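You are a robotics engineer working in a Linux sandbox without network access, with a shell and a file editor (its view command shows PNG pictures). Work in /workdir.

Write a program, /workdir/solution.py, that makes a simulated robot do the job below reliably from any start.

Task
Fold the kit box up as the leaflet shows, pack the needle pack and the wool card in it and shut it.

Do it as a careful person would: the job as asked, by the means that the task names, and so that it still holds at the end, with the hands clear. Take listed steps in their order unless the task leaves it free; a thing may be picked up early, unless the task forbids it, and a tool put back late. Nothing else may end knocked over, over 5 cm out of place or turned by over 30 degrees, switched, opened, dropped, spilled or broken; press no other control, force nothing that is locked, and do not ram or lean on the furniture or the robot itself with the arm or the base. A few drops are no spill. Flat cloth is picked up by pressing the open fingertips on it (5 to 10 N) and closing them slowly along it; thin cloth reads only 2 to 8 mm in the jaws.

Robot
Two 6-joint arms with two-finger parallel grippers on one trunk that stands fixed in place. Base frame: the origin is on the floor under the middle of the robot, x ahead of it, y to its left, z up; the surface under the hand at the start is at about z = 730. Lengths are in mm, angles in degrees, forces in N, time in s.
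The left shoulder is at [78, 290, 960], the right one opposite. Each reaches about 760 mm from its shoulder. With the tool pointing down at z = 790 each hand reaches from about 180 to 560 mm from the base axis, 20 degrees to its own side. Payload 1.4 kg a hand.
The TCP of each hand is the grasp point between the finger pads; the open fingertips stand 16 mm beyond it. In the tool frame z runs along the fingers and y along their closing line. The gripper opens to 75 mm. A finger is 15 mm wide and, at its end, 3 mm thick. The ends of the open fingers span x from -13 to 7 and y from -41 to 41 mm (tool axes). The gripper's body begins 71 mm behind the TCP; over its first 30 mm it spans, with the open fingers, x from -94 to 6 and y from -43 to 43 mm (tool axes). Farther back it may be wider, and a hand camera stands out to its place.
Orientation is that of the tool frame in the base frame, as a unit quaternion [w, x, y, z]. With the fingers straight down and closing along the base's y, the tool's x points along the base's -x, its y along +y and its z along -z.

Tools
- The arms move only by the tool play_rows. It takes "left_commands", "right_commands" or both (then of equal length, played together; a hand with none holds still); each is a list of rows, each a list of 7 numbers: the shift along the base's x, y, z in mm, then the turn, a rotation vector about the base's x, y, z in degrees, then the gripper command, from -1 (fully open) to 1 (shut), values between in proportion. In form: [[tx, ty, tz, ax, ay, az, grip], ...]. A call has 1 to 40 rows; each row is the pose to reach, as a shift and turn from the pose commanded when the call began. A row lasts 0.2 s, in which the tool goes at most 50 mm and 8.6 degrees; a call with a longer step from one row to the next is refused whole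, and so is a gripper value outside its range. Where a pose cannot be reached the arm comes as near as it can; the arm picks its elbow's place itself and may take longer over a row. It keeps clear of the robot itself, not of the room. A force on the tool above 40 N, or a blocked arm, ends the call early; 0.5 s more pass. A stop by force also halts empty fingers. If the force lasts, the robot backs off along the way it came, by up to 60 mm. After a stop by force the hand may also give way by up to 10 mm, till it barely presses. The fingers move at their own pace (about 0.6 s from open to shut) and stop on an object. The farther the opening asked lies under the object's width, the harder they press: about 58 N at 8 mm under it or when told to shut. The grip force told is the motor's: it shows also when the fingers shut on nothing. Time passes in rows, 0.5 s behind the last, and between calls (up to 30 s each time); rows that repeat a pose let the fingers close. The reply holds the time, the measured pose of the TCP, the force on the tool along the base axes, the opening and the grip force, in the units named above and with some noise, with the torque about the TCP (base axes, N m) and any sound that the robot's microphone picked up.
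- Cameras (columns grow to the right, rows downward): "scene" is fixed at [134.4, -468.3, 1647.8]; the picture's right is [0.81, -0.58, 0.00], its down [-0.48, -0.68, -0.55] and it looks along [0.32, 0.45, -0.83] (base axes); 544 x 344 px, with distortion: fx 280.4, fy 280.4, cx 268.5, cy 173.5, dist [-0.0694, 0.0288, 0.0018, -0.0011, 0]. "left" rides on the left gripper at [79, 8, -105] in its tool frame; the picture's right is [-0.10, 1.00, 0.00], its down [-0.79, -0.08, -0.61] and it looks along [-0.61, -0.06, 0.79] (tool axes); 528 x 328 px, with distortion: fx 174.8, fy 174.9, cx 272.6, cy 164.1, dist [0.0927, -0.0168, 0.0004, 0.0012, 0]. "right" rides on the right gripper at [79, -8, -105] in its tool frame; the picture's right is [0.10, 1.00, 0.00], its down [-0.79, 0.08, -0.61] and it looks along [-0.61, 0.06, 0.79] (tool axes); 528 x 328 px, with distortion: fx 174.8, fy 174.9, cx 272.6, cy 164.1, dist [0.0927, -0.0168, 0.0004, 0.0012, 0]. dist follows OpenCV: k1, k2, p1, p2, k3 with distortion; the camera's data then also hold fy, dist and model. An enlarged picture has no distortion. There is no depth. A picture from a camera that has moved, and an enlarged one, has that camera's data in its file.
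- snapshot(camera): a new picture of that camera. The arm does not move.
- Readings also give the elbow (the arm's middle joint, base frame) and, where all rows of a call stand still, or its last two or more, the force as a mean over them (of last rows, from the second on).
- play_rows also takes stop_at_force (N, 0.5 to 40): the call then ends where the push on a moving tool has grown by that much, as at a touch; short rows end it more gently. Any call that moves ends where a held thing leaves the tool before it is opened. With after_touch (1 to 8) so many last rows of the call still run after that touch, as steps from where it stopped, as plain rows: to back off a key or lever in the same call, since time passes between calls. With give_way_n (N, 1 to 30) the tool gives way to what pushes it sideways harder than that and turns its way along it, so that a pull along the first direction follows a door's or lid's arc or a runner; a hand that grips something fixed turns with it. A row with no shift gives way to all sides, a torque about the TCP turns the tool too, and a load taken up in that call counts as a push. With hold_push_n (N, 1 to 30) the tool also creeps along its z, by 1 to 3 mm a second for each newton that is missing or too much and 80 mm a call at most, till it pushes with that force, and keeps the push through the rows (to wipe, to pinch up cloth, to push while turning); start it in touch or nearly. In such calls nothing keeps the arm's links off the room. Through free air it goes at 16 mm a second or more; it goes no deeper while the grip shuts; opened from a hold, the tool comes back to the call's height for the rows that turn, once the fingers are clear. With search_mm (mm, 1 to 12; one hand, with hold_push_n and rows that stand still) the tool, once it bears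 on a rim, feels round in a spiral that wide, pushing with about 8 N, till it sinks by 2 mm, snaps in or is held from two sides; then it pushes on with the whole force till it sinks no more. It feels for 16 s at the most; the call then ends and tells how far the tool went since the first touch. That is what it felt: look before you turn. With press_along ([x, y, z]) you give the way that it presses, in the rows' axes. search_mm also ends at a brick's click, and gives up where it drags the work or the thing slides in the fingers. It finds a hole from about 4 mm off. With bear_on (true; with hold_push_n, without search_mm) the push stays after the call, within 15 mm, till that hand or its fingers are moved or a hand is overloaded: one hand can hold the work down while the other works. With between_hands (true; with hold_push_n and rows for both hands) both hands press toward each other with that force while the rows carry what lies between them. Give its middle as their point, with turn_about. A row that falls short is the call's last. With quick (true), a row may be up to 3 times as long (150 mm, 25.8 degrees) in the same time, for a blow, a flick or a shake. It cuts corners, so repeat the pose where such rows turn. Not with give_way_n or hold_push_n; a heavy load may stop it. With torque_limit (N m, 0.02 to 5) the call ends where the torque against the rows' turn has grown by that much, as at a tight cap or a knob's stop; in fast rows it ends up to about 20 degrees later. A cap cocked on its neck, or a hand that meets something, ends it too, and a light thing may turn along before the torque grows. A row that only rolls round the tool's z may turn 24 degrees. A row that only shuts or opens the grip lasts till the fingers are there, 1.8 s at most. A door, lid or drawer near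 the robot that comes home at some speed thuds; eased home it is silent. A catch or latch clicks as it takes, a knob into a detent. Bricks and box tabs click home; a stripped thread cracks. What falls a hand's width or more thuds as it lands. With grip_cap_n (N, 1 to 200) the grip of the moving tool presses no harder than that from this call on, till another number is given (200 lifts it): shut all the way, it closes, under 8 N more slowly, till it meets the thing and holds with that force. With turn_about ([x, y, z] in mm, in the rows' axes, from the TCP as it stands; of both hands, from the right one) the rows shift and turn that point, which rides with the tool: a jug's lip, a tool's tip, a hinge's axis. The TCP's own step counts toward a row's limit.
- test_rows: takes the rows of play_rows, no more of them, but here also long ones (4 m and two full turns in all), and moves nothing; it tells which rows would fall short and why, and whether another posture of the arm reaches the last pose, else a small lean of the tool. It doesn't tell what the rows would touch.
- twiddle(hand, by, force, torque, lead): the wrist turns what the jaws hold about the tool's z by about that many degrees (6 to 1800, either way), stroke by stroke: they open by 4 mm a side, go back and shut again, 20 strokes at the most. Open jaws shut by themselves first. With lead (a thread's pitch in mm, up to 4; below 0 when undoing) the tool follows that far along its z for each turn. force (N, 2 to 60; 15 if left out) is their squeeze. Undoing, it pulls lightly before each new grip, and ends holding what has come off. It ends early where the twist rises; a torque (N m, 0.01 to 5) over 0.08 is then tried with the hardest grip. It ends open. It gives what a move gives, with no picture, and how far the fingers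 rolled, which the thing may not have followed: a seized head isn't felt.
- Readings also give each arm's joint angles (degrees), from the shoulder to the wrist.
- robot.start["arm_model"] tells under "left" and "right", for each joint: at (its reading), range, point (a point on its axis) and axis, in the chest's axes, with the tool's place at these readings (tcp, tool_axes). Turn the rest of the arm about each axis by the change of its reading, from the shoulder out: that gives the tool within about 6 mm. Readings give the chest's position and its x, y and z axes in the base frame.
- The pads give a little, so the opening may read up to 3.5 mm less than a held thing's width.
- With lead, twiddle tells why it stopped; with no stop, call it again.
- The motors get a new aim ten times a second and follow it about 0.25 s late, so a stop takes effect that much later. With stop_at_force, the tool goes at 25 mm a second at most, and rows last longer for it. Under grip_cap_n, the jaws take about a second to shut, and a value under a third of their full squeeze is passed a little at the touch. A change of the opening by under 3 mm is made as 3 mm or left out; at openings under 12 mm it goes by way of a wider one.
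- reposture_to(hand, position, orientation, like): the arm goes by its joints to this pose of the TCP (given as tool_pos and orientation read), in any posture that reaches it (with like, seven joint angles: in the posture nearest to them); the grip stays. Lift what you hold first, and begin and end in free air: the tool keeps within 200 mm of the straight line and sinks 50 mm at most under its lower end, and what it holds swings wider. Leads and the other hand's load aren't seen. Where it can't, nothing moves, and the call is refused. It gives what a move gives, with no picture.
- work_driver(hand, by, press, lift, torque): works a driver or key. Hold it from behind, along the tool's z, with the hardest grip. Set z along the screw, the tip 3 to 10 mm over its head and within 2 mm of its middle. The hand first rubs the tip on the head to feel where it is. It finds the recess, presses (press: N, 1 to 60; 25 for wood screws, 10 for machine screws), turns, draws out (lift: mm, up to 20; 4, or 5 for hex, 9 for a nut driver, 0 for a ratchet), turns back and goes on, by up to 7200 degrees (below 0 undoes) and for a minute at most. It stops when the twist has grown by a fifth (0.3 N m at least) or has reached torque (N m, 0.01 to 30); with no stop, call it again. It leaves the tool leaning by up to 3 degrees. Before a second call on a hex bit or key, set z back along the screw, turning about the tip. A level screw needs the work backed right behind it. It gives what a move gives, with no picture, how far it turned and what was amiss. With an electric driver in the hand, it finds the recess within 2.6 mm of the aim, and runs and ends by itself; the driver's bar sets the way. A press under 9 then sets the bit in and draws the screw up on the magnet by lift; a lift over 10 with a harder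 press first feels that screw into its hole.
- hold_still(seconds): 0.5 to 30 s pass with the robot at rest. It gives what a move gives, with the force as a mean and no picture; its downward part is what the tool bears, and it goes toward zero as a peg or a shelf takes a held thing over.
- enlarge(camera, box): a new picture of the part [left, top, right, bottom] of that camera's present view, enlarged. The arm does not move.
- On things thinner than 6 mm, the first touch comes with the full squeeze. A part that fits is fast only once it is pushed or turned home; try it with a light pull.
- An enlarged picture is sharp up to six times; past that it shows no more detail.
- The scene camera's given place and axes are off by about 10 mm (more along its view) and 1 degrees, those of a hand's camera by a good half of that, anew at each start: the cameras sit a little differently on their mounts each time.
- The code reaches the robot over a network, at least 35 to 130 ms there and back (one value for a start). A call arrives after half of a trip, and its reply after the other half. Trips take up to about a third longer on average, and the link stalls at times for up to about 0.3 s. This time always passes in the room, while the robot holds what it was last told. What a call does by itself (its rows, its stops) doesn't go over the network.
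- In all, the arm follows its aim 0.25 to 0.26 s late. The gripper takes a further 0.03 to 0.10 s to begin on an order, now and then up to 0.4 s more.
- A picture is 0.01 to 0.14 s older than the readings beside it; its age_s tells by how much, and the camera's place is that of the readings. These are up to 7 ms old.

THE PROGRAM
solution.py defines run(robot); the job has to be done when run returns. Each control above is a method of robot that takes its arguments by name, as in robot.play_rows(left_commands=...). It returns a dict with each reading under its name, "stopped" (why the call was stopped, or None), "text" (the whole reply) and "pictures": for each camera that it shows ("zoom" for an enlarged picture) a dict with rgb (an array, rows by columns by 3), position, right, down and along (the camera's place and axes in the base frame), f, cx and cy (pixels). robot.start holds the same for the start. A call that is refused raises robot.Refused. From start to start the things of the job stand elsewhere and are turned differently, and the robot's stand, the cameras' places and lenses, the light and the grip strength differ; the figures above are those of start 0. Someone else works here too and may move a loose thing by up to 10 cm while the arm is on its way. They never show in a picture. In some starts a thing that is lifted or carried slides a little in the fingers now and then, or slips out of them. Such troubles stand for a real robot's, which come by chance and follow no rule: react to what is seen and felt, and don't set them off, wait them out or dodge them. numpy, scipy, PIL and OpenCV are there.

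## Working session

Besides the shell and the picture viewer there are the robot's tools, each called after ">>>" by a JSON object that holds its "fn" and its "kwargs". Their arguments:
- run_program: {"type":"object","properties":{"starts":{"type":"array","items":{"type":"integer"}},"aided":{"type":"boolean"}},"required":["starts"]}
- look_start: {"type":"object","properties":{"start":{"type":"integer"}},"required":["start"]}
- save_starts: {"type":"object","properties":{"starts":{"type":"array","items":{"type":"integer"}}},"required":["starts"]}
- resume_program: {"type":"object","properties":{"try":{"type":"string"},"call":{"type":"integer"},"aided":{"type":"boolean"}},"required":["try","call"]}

Start 0 reads:
time_s: 0.0
left_tool_pos: [300.6, 143.5, 1009.4]
left_orientation: [0.001, 0.002, 1.0, -0.005]
left_force: [0.8, 0.4, -0.4]
left_moment: [0.0, 0.01, -0.01]
left_width: 75.1
left_gripper_force: 0.0
left_joint angles: [28.6, 11.6, 0.0, 85.0, 83.0, 89.5, 28.4]
left_elbow: [124.0, 265.1, 1219.1]
right_tool_pos: [352.8, -496.5, 942.0]
right_orientation: [0.005, 0.002, 1.0, -0.009]
right_force: [0.3, 0.3, 0.5]
right_moment: [0.04, 0.01, -0.01]
right_width: 75.1
right_gripper_force: 0.1
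right_joint angles: [-30.0, 25.6, 0.0, 81.6, 71.8, 90.6, -29.8]
right_elbow: [176.0, -366.9, 1197.9]
chest position: [0.1, -0.2, 960.1]
chest axes: [[1.0, -0.0002, 0.0], [0.0002, 1.0, 0.0], [0.0, 0.0, 1.0]]
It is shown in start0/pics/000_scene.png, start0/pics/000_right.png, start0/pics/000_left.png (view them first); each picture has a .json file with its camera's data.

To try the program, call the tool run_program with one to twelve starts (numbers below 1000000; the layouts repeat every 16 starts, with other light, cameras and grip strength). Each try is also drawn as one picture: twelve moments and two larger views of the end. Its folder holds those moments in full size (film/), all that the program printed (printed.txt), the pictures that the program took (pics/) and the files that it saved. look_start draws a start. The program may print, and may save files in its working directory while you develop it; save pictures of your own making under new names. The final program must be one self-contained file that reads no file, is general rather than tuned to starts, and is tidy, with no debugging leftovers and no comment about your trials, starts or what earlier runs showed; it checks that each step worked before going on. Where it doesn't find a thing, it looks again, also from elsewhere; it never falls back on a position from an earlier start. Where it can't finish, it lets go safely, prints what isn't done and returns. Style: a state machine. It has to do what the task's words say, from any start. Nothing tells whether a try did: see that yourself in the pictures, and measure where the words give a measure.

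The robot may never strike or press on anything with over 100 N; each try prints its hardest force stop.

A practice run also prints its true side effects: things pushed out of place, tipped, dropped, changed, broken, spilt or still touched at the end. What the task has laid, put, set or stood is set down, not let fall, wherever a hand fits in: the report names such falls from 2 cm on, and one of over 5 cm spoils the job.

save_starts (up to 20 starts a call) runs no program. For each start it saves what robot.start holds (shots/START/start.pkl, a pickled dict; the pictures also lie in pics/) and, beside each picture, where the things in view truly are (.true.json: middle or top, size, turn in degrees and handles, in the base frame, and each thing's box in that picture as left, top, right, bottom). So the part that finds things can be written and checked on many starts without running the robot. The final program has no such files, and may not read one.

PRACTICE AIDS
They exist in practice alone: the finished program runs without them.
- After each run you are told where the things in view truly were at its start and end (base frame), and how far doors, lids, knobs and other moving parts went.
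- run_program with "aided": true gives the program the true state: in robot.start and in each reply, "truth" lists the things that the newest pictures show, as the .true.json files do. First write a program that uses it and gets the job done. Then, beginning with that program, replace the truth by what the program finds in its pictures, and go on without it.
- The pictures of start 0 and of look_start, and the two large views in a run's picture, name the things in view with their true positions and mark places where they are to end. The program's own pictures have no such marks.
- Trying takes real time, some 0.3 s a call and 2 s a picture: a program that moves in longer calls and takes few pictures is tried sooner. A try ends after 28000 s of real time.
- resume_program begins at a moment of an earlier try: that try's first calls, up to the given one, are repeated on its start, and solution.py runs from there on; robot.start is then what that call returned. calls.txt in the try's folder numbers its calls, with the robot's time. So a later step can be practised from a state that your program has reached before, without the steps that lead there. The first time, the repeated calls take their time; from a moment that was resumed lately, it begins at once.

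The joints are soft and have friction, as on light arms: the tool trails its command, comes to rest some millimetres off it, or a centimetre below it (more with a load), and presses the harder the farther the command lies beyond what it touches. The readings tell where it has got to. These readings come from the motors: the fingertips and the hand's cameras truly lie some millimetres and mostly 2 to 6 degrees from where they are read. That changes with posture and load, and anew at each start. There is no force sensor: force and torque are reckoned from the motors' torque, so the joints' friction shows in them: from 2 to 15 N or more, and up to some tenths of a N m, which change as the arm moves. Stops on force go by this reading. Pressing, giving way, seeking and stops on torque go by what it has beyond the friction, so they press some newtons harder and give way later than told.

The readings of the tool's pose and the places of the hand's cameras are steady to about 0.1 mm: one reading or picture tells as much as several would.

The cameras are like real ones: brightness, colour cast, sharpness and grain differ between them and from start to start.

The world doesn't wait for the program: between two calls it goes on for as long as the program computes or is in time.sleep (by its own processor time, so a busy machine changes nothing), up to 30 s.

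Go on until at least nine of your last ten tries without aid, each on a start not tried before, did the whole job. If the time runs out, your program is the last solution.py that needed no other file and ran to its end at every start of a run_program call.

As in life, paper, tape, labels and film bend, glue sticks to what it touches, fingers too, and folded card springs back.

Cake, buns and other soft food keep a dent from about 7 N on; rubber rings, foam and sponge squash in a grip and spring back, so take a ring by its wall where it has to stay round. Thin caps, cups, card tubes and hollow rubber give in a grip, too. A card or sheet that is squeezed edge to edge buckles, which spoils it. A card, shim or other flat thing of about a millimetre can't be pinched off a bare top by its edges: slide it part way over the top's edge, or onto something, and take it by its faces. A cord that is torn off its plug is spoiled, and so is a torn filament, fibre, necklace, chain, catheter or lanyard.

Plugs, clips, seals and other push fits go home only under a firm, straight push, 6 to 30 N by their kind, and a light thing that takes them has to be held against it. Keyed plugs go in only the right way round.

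```bash
cd /workdir; ls -laR . | head -50; cat start0/pics/*.json; nproc; python3 --version
```

```text
.:
total 16
drwxr-xr-x  4 agent agent 4096 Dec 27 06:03 .
drwxr-xr-x 22 root  root  4096 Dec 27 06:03 ..
drwxr-xr-x  2 agent agent 4096 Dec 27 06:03 pics
drwxr-xr-x  3 agent agent 4096 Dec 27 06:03 start0

./pics:
total 8
drwxr-xr-x 2 agent agent 4096 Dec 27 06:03 .
drwxr-xr-x 4 agent agent 4096 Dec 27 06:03 ..

./start0:
total 12
drwxr-xr-x 3 agent agent 4096 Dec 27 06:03 .
drwxr-xr-x 4 agent agent 4096 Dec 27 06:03 ..
drwxr-xr-x 2 agent agent 4096 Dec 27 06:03 pics

./start0/pics:
total 804
drwxr-xr-x 2 agent agent   4096 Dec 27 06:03 .
drwxr-xr-x 3 agent agent   4096 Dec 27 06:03 ..
-rw-r--r-- 1 agent agent    276 Jan  1  1970 000_left.json
-rw-r--r-- 1 agent agent 271374 Jan  1  1970 000_left.png
-rw-r--r-- 1 agent agent    275 Jan  1  1970 000_right.json
-rw-r--r-- 1 agent agent 249416 Jan  1  1970 000_right.png
-rw-r--r-- 1 agent agent    276 Jan  1  1970 000_scene.json
-rw-r--r-- 1 agent agent 277129 Jan  1  1970 000_scene.png
{"position": [222.1, 150.4, 1114.5], "right": [0.1021, 0.9947, -0.0111], "down": [0.7857, -0.0738, 0.6141], "along": [0.6101, -0.0714, -0.7891], "f": 174.8, "cx": 272.6, "cy": 164.1, "fy": 174.9, "dist": [0.0927, -0.0168, 0.0004, 0.0012, 0], "model": "radial", "age_s": 0.019}{"position": [273.9, -501.9, 1047.2], "right": [-0.0932, 0.9954, -0.0196], "down": [0.7807, 0.0853, 0.619], "along": [0.6179, 0.0424, -0.7852], "f": 174.8, "cx": 272.6, "cy": 164.1, "fy": 174.9, "dist": [0.0927, -0.0168, 0.0004, 0.0012, 0], "model": "radial", "age_s": 0.051}{"position": [134.4, -468.3, 1647.8], "right": [0.8132, -0.5819, 0.0], "down": [-0.4843, -0.6768, -0.5544], "along": [0.3226, 0.4509, -0.8322], "f": 280.4, "cx": 268.5, "cy": 173.5, "fy": 280.4, "dist":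 [-0.0694, 0.0288, 0.0018, -0.0011, 0], "model": "radial", "age_s": 0.066}2
Python 3.13.15
```

View /workdir/start0/pics/000_scene.png

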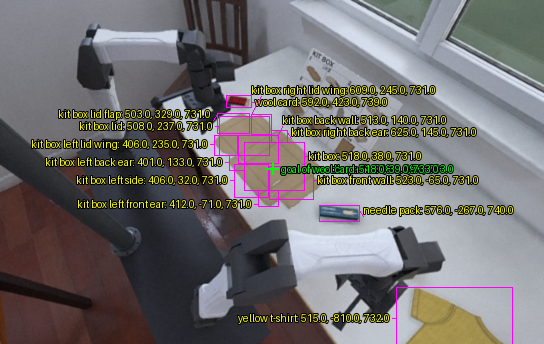

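View /workdir/start0/pics/000_right.png

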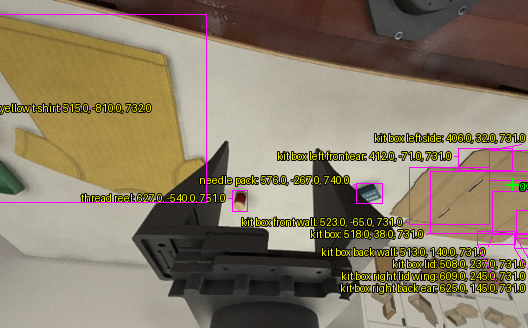

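View /workdir/start0/pics/000_left.png

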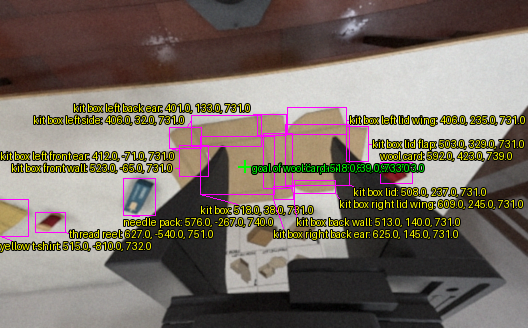

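>>> {"fn": "save_starts", "kwargs": {"starts": [0,1,2,3,4,5,6,7,8,9,10,11,12,13,14,15]}}

```text
shots/0: start.pkl, pics/000_scene.true.json, pics/000_right.true.json, pics/000_left.true.json
shots/1: start.pkl, pics/000_scene.true.json, pics/000_right.true.json, pics/000_left.true.json
shots/2: start.pkl, pics/000_scene.true.json, pics/000_right.true.json, pics/000_left.true.json
shots/3: start.pkl, pics/000_scene.true.json, pics/000_right.true.json, pics/000_left.true.json
shots/4: start.pkl, pics/000_scene.true.json, pics/000_right.true.json, pics/000_left.true.json
shots/5: start.pkl, pics/000_scene.true.json, pics/000_right.true.json, pics/000_left.true.json
shots/6: start.pkl, pics/000_scene.true.json, pics/000_right.true.json, pics/000_left.true.json
shots/7: start.pkl, pics/000_scene.true.json, pics/000_right.true.json, pics/000_left.true.json
shots/8: start.pkl, pics/000_scene.true.json, pics/000_right.true.json, pics/000_left.true.json
shots/9: start.pkl, pics/000_scene.true.json, pics/000_right.true.json, pics/000_left.true.json
shots/10: start.pkl, pics/000_scene.true.json, pics/000_right.true.json, pics/000_left.true.json
shots/11: start.pkl, pics/000_scene.true.json, pics/000_right.true.json, pics/000_left.true.json
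shots/12: start.pkl, pics/000_scene.true.json, pics/000_right.true.json, pics/000_left.true.json
shots/13: start.pkl, pics/000_scene.true.json, pics/000_right.true.json, pics/000_left.true.json
shots/14: start.pkl, pics/000_scene.true.json, pics/000_right.true.json, pics/000_left.true.json
shots/15: start.pkl, pics/000_scene.true.json, pics/000_right.true.json, pics/000_left.true.json
```

```bash
cd /workdir; ls shots/0 shots/0/pics; cat shots/0/pics/000_scene.true.json; python3 -c "
import pickle
d=pickle.load(open('shots/0/start.pkl','rb'))
for k,v in d.items():
    if k=='pictures':
        for c,p in v.items(): print(c,{a:(b if a!='rgb' else b.shape) for a,b in p.items()})
    else: print(k,':',v)
"
```

```text
shots/0:
pics
start.pkl

shots/0/pics:
000_left.json
000_left.png
000_left.true.json
000_right.json
000_right.png
000_right.true.json
000_scene.json
000_scene.png
000_scene.true.json
{"time_s": 0.0, "things": [{"name": "kit box", "centre": [518.0, 38.0, 731.0], "size": [173.0, 153.0, 3.0], "yaw": 3.0, "tilt": 0, "foot_top_z": [730.0, 733.0], "box": [244, 142, 304, 190]}, {"name": "needle pack", "centre": [576.0, -267.0, 740.0], "size": [135.0, 36.0, 20.0], "yaw": -43.0, "tilt": 0, "foot_top_z": [730.0, 750.0], "box": [319, 205, 359, 221]}, {"name": "kit box inside", "top": [518.0, 39.0, 733.0], "size": [146.0, 116.0], "yaw": 3.0}, {"name": "wool card", "centre": [592.0, 423.0, 739.0], "size": [110.0, 51.0, 18.0], "yaw": 131.0, "tilt": 0, "foot_top_z": [730.0, 748.0], "box": [226, 95, 251, 107]}, {"name": "kit box left back ear", "centre": [401.0, 133.0, 731.0], "handles": [[410.0, 156.0, 731.0]], "moves": "turns", "axis": [1.0, 0.05, 0.0], "pivot": [402.0, 105.0, 731.0], "now": 0.0, "shut_open": [90.0, 0.0], "box": [229, 155, 244, 170]}, {"name": "kit box left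 lid wing", "centre": [406.0, 235.0, 731.0], "handles": [[390.0, 246.0, 731.0]], "moves": "turns", "axis": [-0.05, 1.0, 0.0], "pivot": [426.0, 232.0, 731.0], "now": 0.0, "shut_open": [90.0, 0.0], "box": [214, 135, 237, 155]}, {"name": "kit box left side", "centre": [406.0, 32.0, 731.0], "moves": "turns", "axis": [-0.05, 1.0, 0.0], "pivot": [432.0, 33.0, 731.0], "now": -0.0, "shut_open": [90.0, 0.0], "box": [234, 164, 268, 197]}, {"name": "thread reel", "centre": [627.0, -540.0, 751.0], "size": [32.0, 32.0, 42.0], "yaw": -90.0, "tilt": 0, "foot_top_z": [730.0, 772.0]}, {"name": "kit box back wall", "centre": [513.0, 140.0, 731.0], "moves": "turns", "axis": [1.0, 0.05, 0.0], "pivot": [514.0, 114.0, 731.0], "now": -0.0, "shut_open": [90.0, 0.0], "box": [238, 135, 278, 163]}, {"name": "kit box lid", "centre": [508.0, 237.0, 731.0], "moves": "turns", "axis": [1.0, 0.05, 0.0], "pivot": [512.0, 165.0, 731.0], "now": 0.0, "shut_open": [90.0, 0.0], "box": [219, 116, 269, 155]}, {"name": "kit box left front ear", "centre": [412.0, -71.0, 731.0], "handles": [[423.0, -93.0, 731.0]], "moves": "turns", "axis": [-1.0, -0.05, 0.0], "pivot": [409.0, -41.0, 731.0], "now": -0.0, "shut_open": [90.0, 0.0], "box": [258, 190, 278, 206]}, {"name": "kit box lid flap", "centre": [503.0, 329.0, 731.0], "handles": [[502.0, 343.0, 731.0]], "moves": "turns", "axis": [1.0, 0.05, 0.0], "pivot": [504.0, 308.0, 731.0], "now": 0.0, "shut_open": [90.0, 0.0], "box": [217, 113, 249, 133]}, {"name": "yellow t-shirt", "centre": [515.0, -810.0, 732.0], "corners": [[603.0, -1019.0, 733.0], [603.0, -601.0, 733.0], [333.0, -676.0, 735.0], [333.0, -945.0, 732.0]], "top_z": 738.0, "own_corners": [[333.0, -945.0, 732.0], [333.0, -676.0, 735.0], [603.0, -601.0, 733.0], [603.0, -1019.0, 733.0]], "lies_open": 1.0, "neck":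 [676.0, -810.0, 732.0], "box": [396, 287, 512, 353]}, {"name": "kit box front wall", "centre": [523.0, -65.0, 731.0], "moves": "turns", "axis": [-1.0, -0.05, 0.0], "pivot": [522.0, -39.0, 731.0], "now": -0.0, "shut_open": [90.0, 0.0], "box": [269, 166, 313, 199]}, {"name": "kit box right lid wing", "centre": [609.0, 245.0, 731.0], "handles": [[624.0, 258.0, 731.0]], "moves": "turns", "axis": [0.05, -1.0, 0.0], "pivot": [590.0, 241.0, 731.0], "now": 0.0, "shut_open": [90.0, 0.0], "box": [251, 114, 271, 134]}, {"name": "kit box right back ear", "centre": [625.0, 145.0, 731.0], "handles": [[619.0, 167.0, 731.0]], "moves": "turns", "axis": [1.0, 0.05, 0.0], "pivot": [627.0, 116.0, 731.0], "now": 0.0, "shut_open": [90.0, 0.0], "box": [271, 130, 287, 142]}]}stopped : None
text : time_s: 0.0
left_tool_pos: [300.6, 143.5, 1009.4]
left_orientation: [0.001, 0.002, 1.0, -0.005]
left_force: [0.8, 0.4, -0.4]
left_moment: [0.0, 0.01, -0.01]
left_width: 75.1
left_gripper_force: 0.0
left_joint angles: [28.6, 11.6, 0.0, 85.0, 83.0, 89.5, 28.4]
left_elbow: [124.0, 265.1, 1219.1]
right_tool_pos: [352.8, -496.5, 942.0]
right_orientation: [0.005, 0.002, 1.0, -0.009]
right_force: [0.3, 0.3, 0.5]
right_moment: [0.04, 0.01, -0.01]
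right_width: 75.1
right_gripper_force: 0.1
right_joint angles: [-30.0, 25.6, 0.0, 81.6, 71.8, 90.6, -29.8]
right_elbow: [176.0, -366.9, 1197.9]
chest position: [0.1, -0.2, 960.1]
chest axes: [[1.0, -0.0002, 0.0], [0.0002, 1.0, 0.0], [0.0, 0.0, 1.0]]
time_s : 0.0
left_tool_pos : [300.6, 143.5, 1009.4]
left_orientation : [0.001, 0.002, 1.0, -0.005]
left_force : [0.8, 0.4, -0.4]
left_moment : [0.0, 0.01, -0.01]
left_width : 75.1
left_gripper_force : 0.0
left_joint angles : [28.6, 11.6, 0.0, 85.0, 83.0, 89.5, 28.4]
left_elbow : [124.0, 265.1, 1219.1]
right_tool_pos : [352.8, -496.5, 942.0]
right_orientation : [0.005, 0.002, 1.0, -0.009]
right_force : [0.3, 0.3, 0.5]
right_moment : [0.04, 0.01, -0.01]
right_width : 75.1
right_gripper_force : 0.1
right_joint angles : [-30.0, 25.6, 0.0, 81.6, 71.8, 90.6, -29.8]
right_elbow : [176.0, -366.9, 1197.9]
chest position : [0.1, -0.2, 960.1]
chest axes : [[1.0, -0.0002, 0.0], [0.0002, 1.0, 0.0], [0.0, 0.0, 1.0]]
scene {'position': array([ 134.4, -468.3, 1647.8]), 'right': array([ 0.8132, -0.5819,  0.    ]), 'down': array([-0.4843, -0.6768, -0.5544]), 'along': array([ 0.3226,  0.4509, -0.8322]), 'f': 280.4, 'cx': 268.5, 'cy': 173.5, 'fy': 280.4, 'dist': array([-0.0694,  0.0288,  0.0018, -0.0011,  0.    ]), 'model': 'radial', 'age_s': 0.066, 'rgb': (344, 544, 3)}
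right {'position': array([ 273.9, -501.9, 1047.2]), 'right': array([-0.0932,  0.9954, -0.0196]), 'down': array([0.7807, 0.0853, 0.619 ]), 'along': array([ 0.6179,  0.0424, -0.7852]), 'f': 174.8, 'cx': 272.6, 'cy': 164.1, 'fy': 174.9, 'dist': array([ 0.0927, -0.0168,  0.0004,  0.0012,  0.    ]), 'model': 'radial', 'age_s': 0.051, 'rgb': (328, 528, 3)}
left {'position': array([ 222.1,  150.4, 1114.5]), 'right': array([ 0.1021,  0.9947, -0.0111]), 'down': array([ 0.7857, -0.0738,  0.6141]), 'along': array([ 0.6101, -0.0714, -0.7891]), 'f': 174.8, 'cx': 272.6, 'cy': 164.1, 'fy': 174.9, 'dist': array([ 0.0927, -0.0168,  0.0004,  0.0012,  0.    ]), 'model': 'radial', 'age_s': 0.019, 'rgb': (328, 528, 3)}
arm_model : {'left': {'at': [28.59, 11.61, 0.0, 85.01, 83.03, 89.53, 28.36], 'range': [[-148.0, 173.0], [-88.0, 118.0], [0.0, 0.0], [2.0, 175.0], [-88.0, 88.0], [2.0, 178.0], [-118.0, 118.0]], 'point': [[60.0, 300.0, -40.9], [77.5, 290.4, 0.0], [77.5, 290.4, 0.0], [124.2, 265.0, 258.6], [344.0, 145.2, 290.0], [379.1, 126.1, 216.2], [344.4, 144.7, 180.7]], 'axis': [[0.0, 0.0, -1.0], [0.4785, 0.8781, 0.0], [0.0, 0.0, 0.0], [0.4785, 0.8781, 0.0], [0.4785, 0.8781, 0.0], [0.8781, -0.4785, 0.0063], [-0.0016, 0.0102, 0.9999]], 'slides': [False, False, False, False, False, False, False], 'tcp': [300.6, 143.5, 49.6], 'tool_axes': [[-1.0, 0.0039, -0.0016], [0.0039, 0.9999, -0.0102], [0.0016, -0.0102, -0.9999]]}, 'right': {'at': [-29.99, 25.59, 0.0, 81.63, 71.75, 90.57, -29.8], 'range': [[-148.0, 173.0], [-88.0, 118.0], [0.0, 0.0], [2.0, 175.0], [-88.0, 88.0], [2.0, 178.0], [-118.0, 118.0]], 'point': [[60.0, -300.0, -40.9], [77.3, -310.0, 0.0], [77.3, -310.0, 0.0], [176.1, -367.0, 238.1], [394.2, -492.8, 222.9], [429.5, -513.2, 149.6], [395.7, -494.1, 113.6]], 'axis': [[0.0, 0.0, 1.0], [0.4998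, 0.8661, 0.0], [0.0, 0.0, 0.0], [0.4998, 0.8661, 0.0], [0.4998, 0.8661, 0.0], [-0.866, 0.4997, -0.018], [0.0106, -0.0177, -0.9998]], 'slides': [False, False, False, False, False, False, False], 'tcp': [353.1, -496.3, -17.8], 'tool_axes': [[-0.9999, 0.0032, -0.0107], [0.0034, 0.9998, -0.0176], [0.0106, -0.0177, -0.9998]]}}
```

```bash
cd /workdir; mkdir -p v; cat > mont.py <<'E'
import sys
from PIL import Image
def mont(files,out,cols=2,scale=1.0):
    ims=[Image.open(f).convert('RGB') for f in files]
    w=int(max(i.width for i in ims)*scale);h=int(max(i.height for i in ims)*scale)
    rows=(len(ims)+cols-1)//cols
    M=Image.new('RGB',(w*cols,h*rows))
    for k,i in enumerate(ims):
        M.paste(i.resize((int(i.width*scale),int(i.height*scale)),Image.LANCZOS),((k%cols)*w,(k//cols)*h))
    M.save(out)
if __name__=='__main__':
    mont(sys.argv[4:],sys.argv[1],int(sys.argv[2]),float(sys.argv[3]))
E
python3 mont.py v/a.png 4 0.9 $(for i in $(seq 0 15); do echo shots/$i/pics/000_scene.png; done)
python3 mont.py v/b.png 1 2.5 shots/0/pics/000_scene.png shots/0/pics/000_left.png
python3 -c "
import json
for i in range(16):
    T={}
    for c in ['scene','left','right']:
        for t in json.load(open(f'shots/{i}/pics/000_{c}.true.json'))['things']: T[t['name']]=t
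    print(i,[(n,t.get('centre',t.get('top')),t.get('size'),t.get('yaw')) for n,t in T.items() if not n.startswith('kit box ') or 'inside' in n])
"
```

```text
0 [('kit box', [518.0, 38.0, 731.0], [173.0, 153.0, 3.0], 3.0), ('needle pack', [576.0, -267.0, 740.0], [135.0, 36.0, 20.0], -43.0), ('kit box inside', [518.0, 39.0, 733.0], [146.0, 116.0], 3.0), ('wool card', [592.0, 423.0, 739.0], [110.0, 51.0, 18.0], 131.0), ('thread reel', [627.0, -540.0, 751.0], [32.0, 32.0, 42.0], -90.0), ('yellow t-shirt', [515.0, -810.0, 732.0], None, None)]
1 [('kit box', [404.0, 8.0, 731.0], [173.0, 153.0, 3.0], 32.0), ('needle pack', [506.0, -290.0, 740.0], [135.0, 36.0, 20.0], -146.0), ('kit box inside', [403.0, 10.0, 733.0], [146.0, 116.0], 32.0), ('wool card', [445.0, 330.0, 739.0], [110.0, 51.0, 18.0], -92.0)]
2 [('kit box', [402.0, -105.0, 731.0], [173.0, 153.0, 3.0], 17.0), ('needle pack', [501.0, -377.0, 740.0], [135.0, 36.0, 20.0], -116.0), ('kit box inside', [402.0, -104.0, 733.0], [146.0, 116.0], 17.0), ('wool card', [514.0, 271.0, 739.0], [110.0, 51.0, 18.0], -162.0), ('thread reel', [527.0, -640.0, 751.0], [32.0, 32.0, 42.0], -90.0), ('yellow t-shirt', [415.0, -910.0, 732.0], None, None)]
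3 [('kit box', [504.0, -41.0, 731.0], [173.0, 153.0, 3.0], 141.0), ('needle pack', [508.0, -380.0, 740.0], [135.0, 36.0, 20.0], -32.0), ('kit box inside', [503.0, -42.0, 733.0], [146.0, 116.0], 141.0), ('wool card', [542.0, 315.0, 739.0], [110.0, 51.0, 18.0], 175.0)]
4 [('kit box', [415.0, 18.0, 731.0], [173.0, 153.0, 3.0], 20.0), ('needle pack', [502.0, -238.0, 740.0], [135.0, 36.0, 20.0], 60.0), ('kit box inside', [415.0, 19.0, 733.0], [146.0, 116.0], 20.0), ('wool card', [431.0, 401.0, 739.0], [110.0, 51.0, 18.0], 16.0), ('thread reel', [527.0, -540.0, 751.0], [32.0, 32.0, 42.0], -90.0)]
5 [('kit box', [406.0, 194.0, 731.0], [173.0, 153.0, 3.0], 174.0), ('needle pack', [484.0, -218.0, 740.0], [135.0, 36.0, 20.0], 29.0), ('kit box inside', [406.0, 193.0, 733.0], [146.0, 116.0], 174.0), ('wool card', [430.0, 486.0, 739.0], [110.0, 51.0, 18.0], 71.0), ('thread reel', [527.0, -440.0, 751.0], [32.0, 32.0, 42.0], -90.0), ('yellow t-shirt', [415.0, -710.0, 732.0], None, None)]
6 [('kit box', [375.0, 128.0, 731.0], [173.0, 153.0, 3.0], -3.0), ('needle pack', [472.0, -206.0, 740.0], [135.0, 36.0, 20.0], -117.0), ('kit box inside', [375.0, 130.0, 733.0], [146.0, 116.0], -3.0), ('wool card', [490.0, 497.0, 739.0], [110.0, 51.0, 18.0], -166.0)]
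7 [('kit box', [437.0, -26.0, 731.0], [173.0, 153.0, 3.0], -3.0), ('needle pack', [560.0, -330.0, 740.0], [135.0, 36.0, 20.0], 102.0), ('kit box inside', [438.0, -24.0, 733.0], [146.0, 116.0], -3.0), ('wool card', [488.0, 358.0, 739.0], [110.0, 51.0, 18.0], -7.0)]
8 [('kit box', [512.0, 70.0, 731.0], [173.0, 153.0, 3.0], -173.0), ('needle pack', [659.0, -326.0, 740.0], [135.0, 36.0, 20.0], 150.0), ('kit box inside', [512.0, 68.0, 733.0], [146.0, 116.0], -173.0), ('wool card', [578.0, 352.0, 739.0], [110.0, 51.0, 18.0], -74.0), ('thread reel', [677.0, -540.0, 751.0], [32.0, 32.0, 42.0], -90.0), ('yellow t-shirt', [565.0, -810.0, 732.0], None, None)]
9 [('kit box', [368.0, 71.0, 731.0], [173.0, 153.0, 3.0], 35.0), ('needle pack', [400.0, -234.0, 740.0], [135.0, 36.0, 20.0], -7.0), ('kit box inside', [367.0, 72.0, 733.0], [146.0, 116.0], 35.0), ('wool card', [466.0, 472.0, 739.0], [110.0, 51.0, 18.0], 154.0)]
10 [('kit box', [463.0, -15.0, 731.0], [173.0, 153.0, 3.0], -11.0), ('needle pack', [587.0, -294.0, 740.0], [135.0, 36.0, 20.0], -75.0), ('kit box inside', [463.0, -14.0, 733.0], [146.0, 116.0], -11.0), ('wool card', [600.0, 351.0, 739.0], [110.0, 51.0, 18.0], -35.0)]
11 [('kit box', [416.0, -19.0, 731.0], [173.0, 153.0, 3.0], 19.0), ('needle pack', [476.0, -303.0, 740.0], [135.0, 36.0, 20.0], 166.0), ('kit box inside', [415.0, -17.0, 733.0], [146.0, 116.0], 19.0), ('wool card', [447.0, 360.0, 739.0], [110.0, 51.0, 18.0], -44.0)]
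12 [('kit box', [426.0, 23.0, 731.0], [173.0, 153.0, 3.0], 11.0), ('needle pack', [486.0, -282.0, 740.0], [135.0, 36.0, 20.0], 149.0), ('kit box inside', [426.0, 24.0, 733.0], [146.0, 116.0], 11.0), ('wool card', [454.0, 383.0, 739.0], [110.0, 51.0, 18.0], 6.0), ('thread reel', [577.0, -540.0, 751.0], [32.0, 32.0, 42.0], -90.0), ('yellow t-shirt', [465.0, -810.0, 732.0], None, None)]
13 [('kit box', [437.0, -40.0, 731.0], [173.0, 153.0, 3.0], -7.0), ('needle pack', [436.0, -327.0, 740.0], [135.0, 36.0, 20.0], -57.0), ('kit box inside', [438.0, -38.0, 733.0], [146.0, 116.0], -7.0), ('wool card', [612.0, 381.0, 739.0], [110.0, 51.0, 18.0], -78.0)]
14 [('kit box', [452.0, -86.0, 731.0], [173.0, 153.0, 3.0], -27.0), ('needle pack', [579.0, -345.0, 740.0], [135.0, 36.0, 20.0], -76.0), ('kit box inside', [453.0, -85.0, 733.0], [146.0, 116.0], -27.0), ('wool card', [528.0, 324.0, 739.0], [110.0, 51.0, 18.0], 37.0)]
15 [('kit box', [443.0, 50.0, 731.0], [173.0, 153.0, 3.0], -23.0), ('needle pack', [490.0, -221.0, 740.0], [135.0, 36.0, 20.0], -45.0), ('kit box inside', [443.0, 52.0, 733.0], [146.0, 116.0], -23.0), ('wool card', [515.0, 435.0, 739.0], [110.0, 51.0, 18.0], -1.0)]
```

View /workdir/v/a.png

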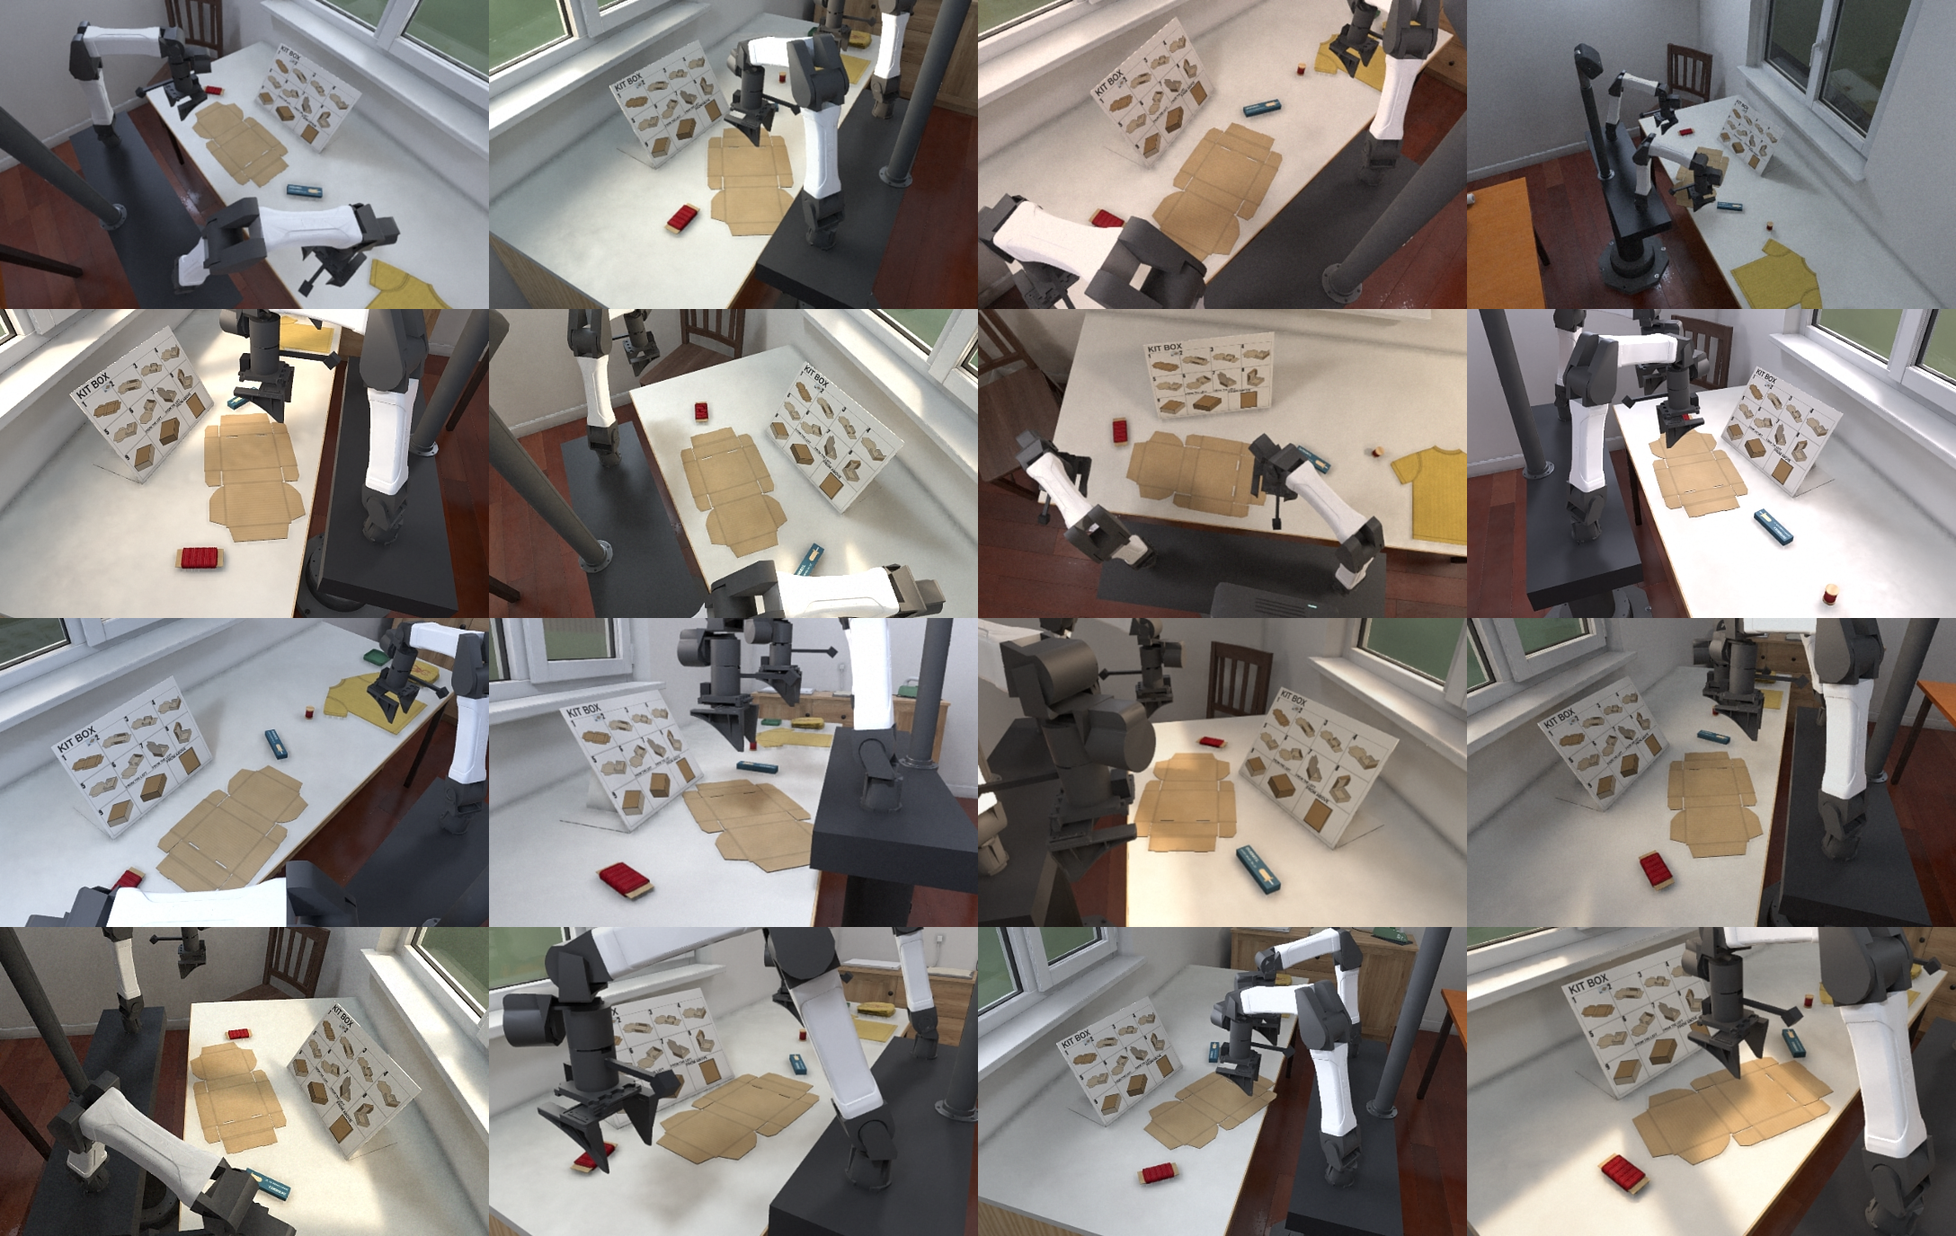

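View /workdir/v/b.png

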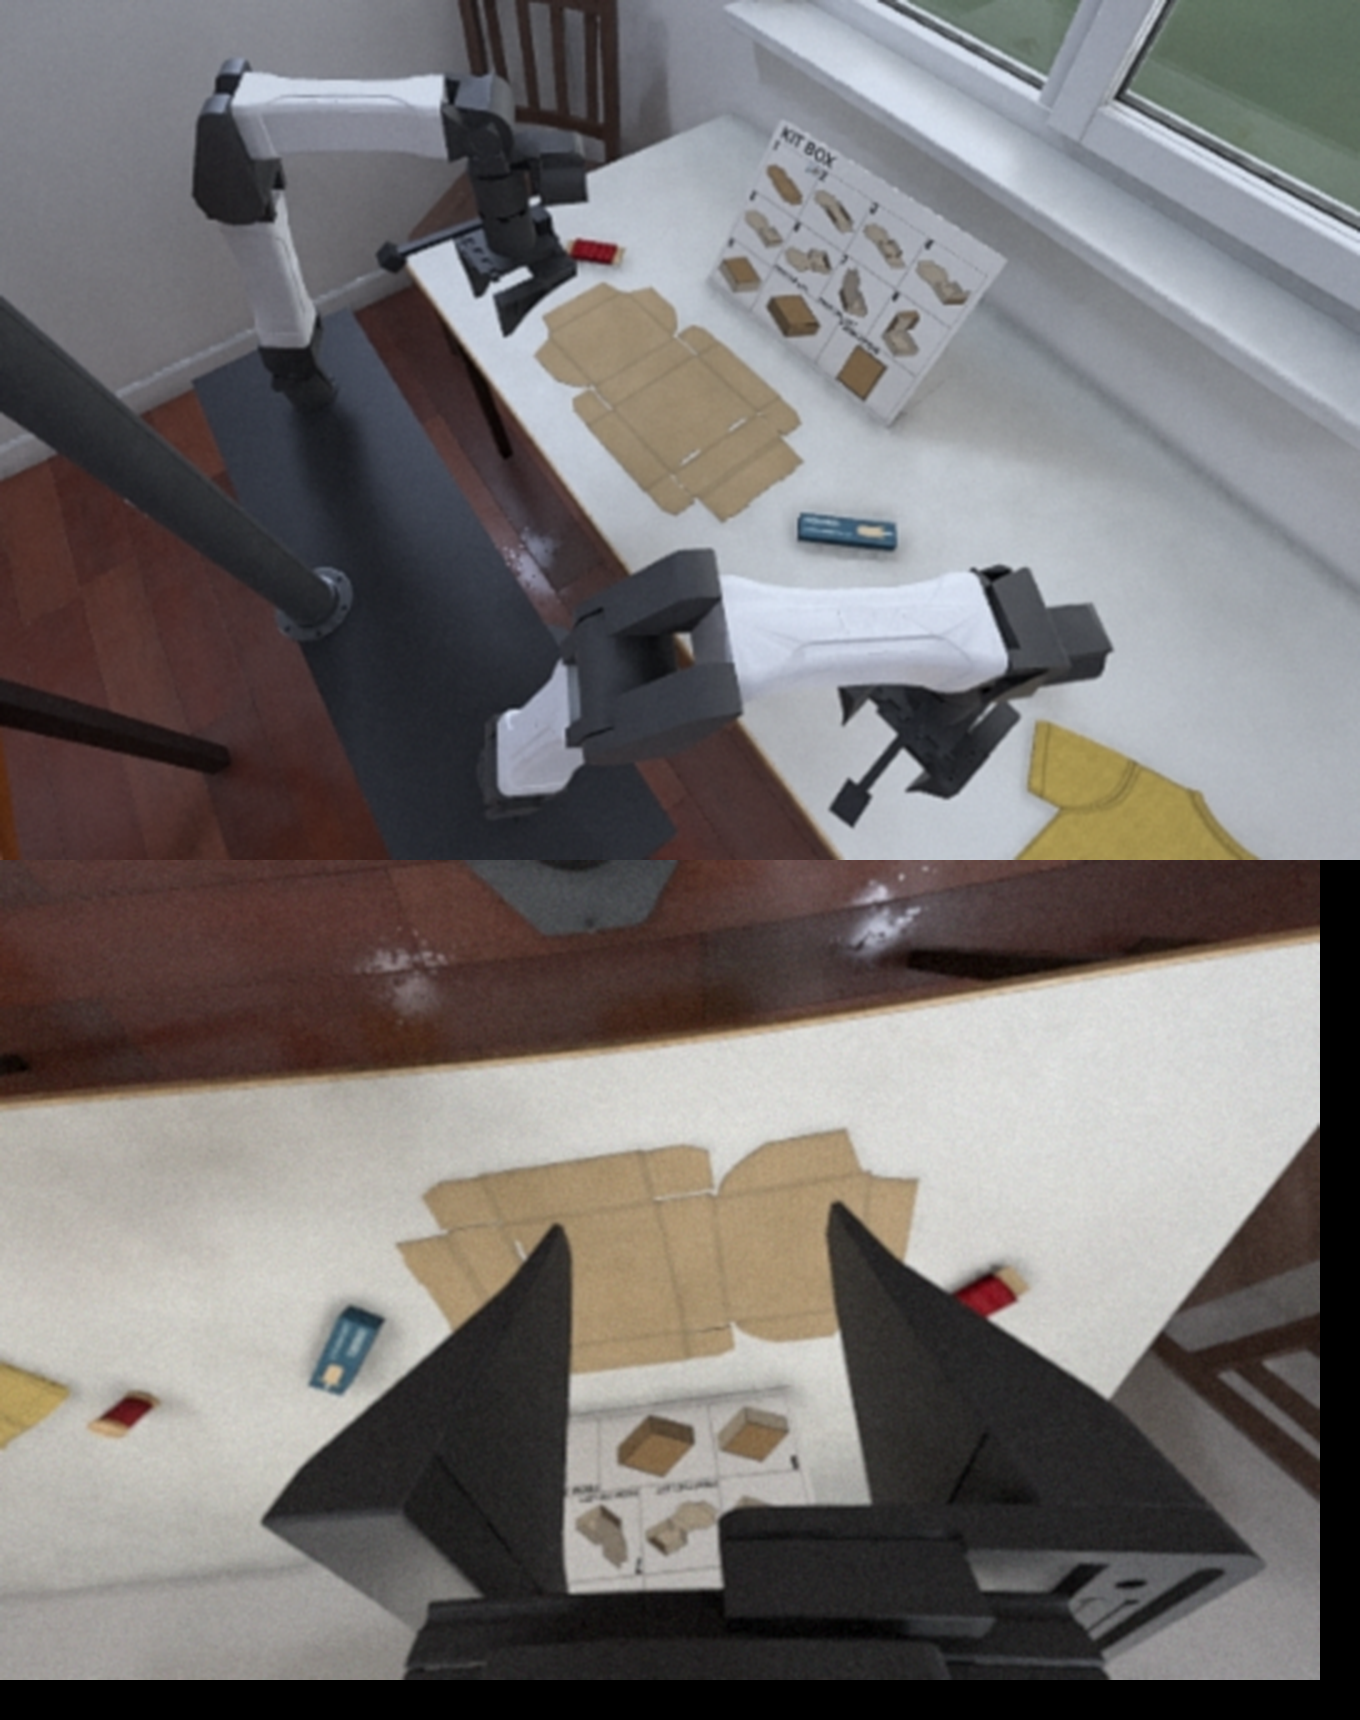

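```bash
cd /workdir; cat > solution.py <<'E'
def run(robot):
    import numpy as np
    from PIL import Image
    print(robot.start['text'])
    def z(cam,box,name):
        r=robot.enlarge(camera=cam,box=box)
        p=r['pictures']['zoom']
        print(name,{k:v for k,v in p.items() if k!='rgb'},p['rgb'].shape)
        Image.fromarray(p['rgb']).save(name+'.png')
    z('scene',[170,15,340,125],'leaf_all')
    z('scene',[178,22,258,72],'leaf_a')
    z('scene',[245,18,325,68],'leaf_b')
    z('scene',[180,68,260,120],'leaf_c')
    z('scene',[245,62,325,116],'leaf_d')
    z('scene',[150,120,320,240],'blank')
E
python3 mont.py v/b.png 1 2.5 shots/6/pics/000_scene.png shots/15/pics/000_scene.png
```

```text
(no output)
```

>>> {"fn": "run_program", "kwargs": {"starts": [6]}}

```text
start 6: the program ran to its end; ended at 1 s after 6 calls; force stops 0; side effects: none; picture: runs/002_start6/film.png
truly, at the start (base frame, mm): kit box middle [375.0, 128.0, 731.0], turned -3.0 degrees; needle pack middle [472.0, -206.0, 740.0], turned -117.0 degrees; kit box inside top [375.0, 130.0, 733.0], turned -3.0 degrees; wool card middle [490.0, 497.0, 739.0], turned -166.0 degrees; kit box left front ear middle [258.0, 31.0, 731.0], turned to -0.0 degrees (shut 90.0, open 0.0); kit box inner wall middle [367.0, -31.0, 731.0], turned to -0.0 degrees (shut 90.0, open 0.0); kit box wall top middle [369.0, -3.0, 731.0], turned to -0.0 degrees (shut 90.0, open 0.0); kit box front wall middle [370.0, 26.0, 731.0], turned to -0.0 degrees (shut 90.0, open 0.0); kit box left side middle [263.0, 134.0, 731.0], turned to -0.0 degrees (shut 90.0, open 0.0); kit box left lid wing middle [283.0, 335.0, 731.0], turned to 0.0 degrees (shut 90.0, open 0.0); kit box right front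 ear middle [482.0, 21.0, 731.0], turned to -0.0 degrees (shut 90.0, open 0.0); kit box lid flap middle [389.0, 420.0, 731.0], turned to 0.0 degrees (shut 90.0, open 0.0); kit box right side middle [487.0, 123.0, 731.0], turned to -0.0 degrees (shut 90.0, open 0.0); kit box lid middle [384.0, 327.0, 731.0], turned to 0.0 degrees (shut 90.0, open 0.0); kit box left back ear middle [268.0, 235.0, 731.0], turned to 0.0 degrees (shut 90.0, open 0.0); kit box back wall middle [380.0, 230.0, 731.0], turned to -0.0 degrees (shut 90.0, open 0.0)
truly, at the end (base frame, mm): kit box middle [375.0, 128.0, 731.0], turned -3.0 degrees; needle pack middle [472.0, -206.0, 740.0], turned -117.0 degrees; kit box inside top [375.0, 130.0, 733.0], turned -3.0 degrees; wool card middle [490.0, 497.0, 739.0], turned -166.0 degrees; kit box left front ear middle [258.0, 31.0, 731.0], turned to -0.0 degrees (shut 90.0, open 0.0); kit box inner wall middle [367.0, -31.0, 731.0], turned to -0.0 degrees (shut 90.0, open 0.0); kit box wall top middle [369.0, -3.0, 731.0], turned to -0.0 degrees (shut 90.0, open 0.0); kit box front wall middle [370.0, 26.0, 731.0], turned to -0.0 degrees (shut 90.0, open 0.0); kit box left side middle [263.0, 134.0, 731.0], turned to -0.0 degrees (shut 90.0, open 0.0); kit box left lid wing middle [283.0, 335.0, 731.0], turned to 0.0 degrees (shut 90.0, open 0.0); kit box right front ear middle [482.0, 21.0, 731.0], turned to -0.0 degrees (shut 90.0, open 0.0); kit box lid flap middle [389.0, 420.0, 731.0], turned to 0.0 degrees (shut 90.0, open 0.0); kit box right side middle [487.0, 123.0, 731.0], turned to -0.0 degrees (shut 90.0, open 0.0); kit box lid middle [384.0, 327.0, 731.0], turned to 0.0 degrees (shut 90.0, open 0.0); kit box left back ear middle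 [268.0, 235.0, 731.0], turned to 0.0 degrees (shut 90.0, open 0.0); kit box back wall middle [380.0, 230.0, 731.0], turned to -0.0 degrees (shut 90.0, open 0.0)
truly, parts that move: kit box left front ear turns from 90 (shut) to 0 (open) degrees: -0 at the start, -0 to -0 on the way, -0 at the end; kit box inner wall turns from 90 (shut) to 0 (open) degrees: -0 at the start, -0 to -0 on the way, -0 at the end; kit box wall top turns from 90 (shut) to 0 (open) degrees: -0 at the start, -0 to -0 on the way, -0 at the end; kit box front wall turns from 90 (shut) to 0 (open) degrees: -0 at the start, -0 to -0 on the way, -0 at the end; kit box left side turns from 90 (shut) to 0 (open) degrees: -0 at the start, -0 to -0 on the way, -0 at the end; kit box left lid wing turns from 90 (shut) to 0 (open) degrees: 0 at the start, 0 to 0 on the way, 0 at the end; kit box right front ear turns from 90 (shut) to 0 (open) degrees: -0 at the start, -0 to -0 on the way, -0 at the end; kit box lid flap turns from 90 (shut) to 0 (open) degrees: 0 at the start, 0 to 0 on the way, 0 at the end
time_s: 0.0
left_tool_pos: [203.7, 522.7, 1001.9]
left_orientation: [-0.002, -0.001, 1.0, 0.005]
left_force: [-0.7, 0.5, 0.7]
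left_moment: [0.0, 0.02, 0.01]
left_width: 75.0
left_gripper_force: 0.0
left_joint angles: [-49.6, 3.9, 0.0, 95.6, 80.1, 90.6, -49.4]
left_elbow: [85.0, 329.1, 1223.1]
right_tool_pos: [269.9, -44.7, 987.3]
right_orientation: [0.003, -0.002, 1.0, 0.0]
right_force: [-0.3, -0.1, 0.8]
right_moment: [0.0, 0.02, -0.02]
right_width: 75.0
right_gripper_force: 0.1
right_joint angles: [45.3, 19.4, 0.0, 80.1, 80.3, 90.3, 45.0]
right_elbow: [136.1, -224.1, 1209.0]
chest position: [-0.0, -0.1, 959.9]
chest axes: [[1.0, -0.0002, 0.0], [0.0002, 1.0, 0.0], [0.0, 0.0, 1.0]]
leaf_all {'position': array([  45.5,   89.2, 2097.9]), 'right': array([ 0.1179, -0.993 ,  0.    ]), 'down': array([-0.9564, -0.1136, -0.269 ]), 'along': array([ 0.2671,  0.0317, -0.9631]), 'f': 1339.0, 'cx': 313.8, 'cy': 495.2, 'age_s': 0.106} (346, 544, 3)
leaf_a {'position': array([  45.5,   89.2, 2097.9]), 'right': array([ 0.1179, -0.993 ,  0.    ]), 'down': array([-0.9564, -0.1136, -0.269 ]), 'along': array([ 0.2671,  0.0317, -0.9631]), 'f': 2918.2, 'cx': 614.6, 'cy': 1030.3, 'age_s': 0.086} (346, 544, 3)
leaf_b {'position': array([  45.5,   89.2, 2097.9]), 'right': array([ 0.1179, -0.993 ,  0.    ]), 'down': array([-0.9564, -0.1136, -0.269 ]), 'along': array([ 0.2671,  0.0317, -0.9631]), 'f': 2924.2, 'cx': 159.1, 'cy': 1059.3, 'age_s': 0.086} (346, 544, 3)
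leaf_c {'position': array([  45.5,   89.2, 2097.9]), 'right': array([ 0.1179, -0.993 ,  0.    ]), 'down': array([-0.9564, -0.1136, -0.269 ]), 'along': array([ 0.2671,  0.0317, -0.9631]), 'f': 2844.4, 'cx': 591.3, 'cy': 696.1, 'age_s': 0.077} (346, 544, 3)
leaf_d {'position': array([  45.5,   89.2, 2097.9]), 'right': array([ 0.1179, -0.993 ,  0.    ]), 'down': array([-0.9564, -0.1136, -0.269 ]), 'along': array([ 0.2671,  0.0317, -0.9631]), 'f': 2743.8, 'cx': 166.6, 'cy': 709.2, 'age_s': 0.123} (346, 544, 3)
blank {'position': array([  45.5,   89.2, 2097.9]), 'right': array([ 0.1179, -0.993 ,  0.    ]), 'down': array([-0.9564, -0.1136, -0.269 ]), 'along': array([ 0.2671,  0.0317, -0.9631]), 'f': 1244.6, 'cx': 368.6, 'cy': 154.2, 'age_s': 0.124} (346, 544, 3)
```

```bash
cd /workdir; ls runs/002_start6 runs/002_start6/*; cd runs/002_start6; python3 ../../mont.py ../../v/a.png 2 1.7 leaf_all.png blank.png leaf_a.png leaf_b.png leaf_c.png leaf_d.png
```

```text
runs/002_start6/blank.png
runs/002_start6/calls.txt
runs/002_start6/film.png
runs/002_start6/leaf_a.png
runs/002_start6/leaf_all.png
runs/002_start6/leaf_b.png
runs/002_start6/leaf_c.png
runs/002_start6/leaf_d.png
runs/002_start6/printed.txt
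runs/002_start6/solution.py

runs/002_start6:
blank.png
calls.txt
film
film.png
leaf_a.png
leaf_all.png
leaf_b.png
leaf_c.png
leaf_d.png
pics
printed.txt
solution.py

runs/002_start6/film:
00_0s.png
01_0s.png
02_0s.png
03_0s.png
04_0s.png
05_0s.png
06_1s.png
07_1s.png
08_1s.png
09_1s.png
10_1s.png
11_1s.png

runs/002_start6/pics:
000_left.json
000_left.png
000_right.json
000_right.png
000_scene.json
000_scene.png
001_zoom.json
001_zoom.png
002_zoom.json
002_zoom.png
003_zoom.json
003_zoom.png
004_zoom.json
004_zoom.png
005_zoom.json
005_zoom.png
006_zoom.json
006_zoom.png
```

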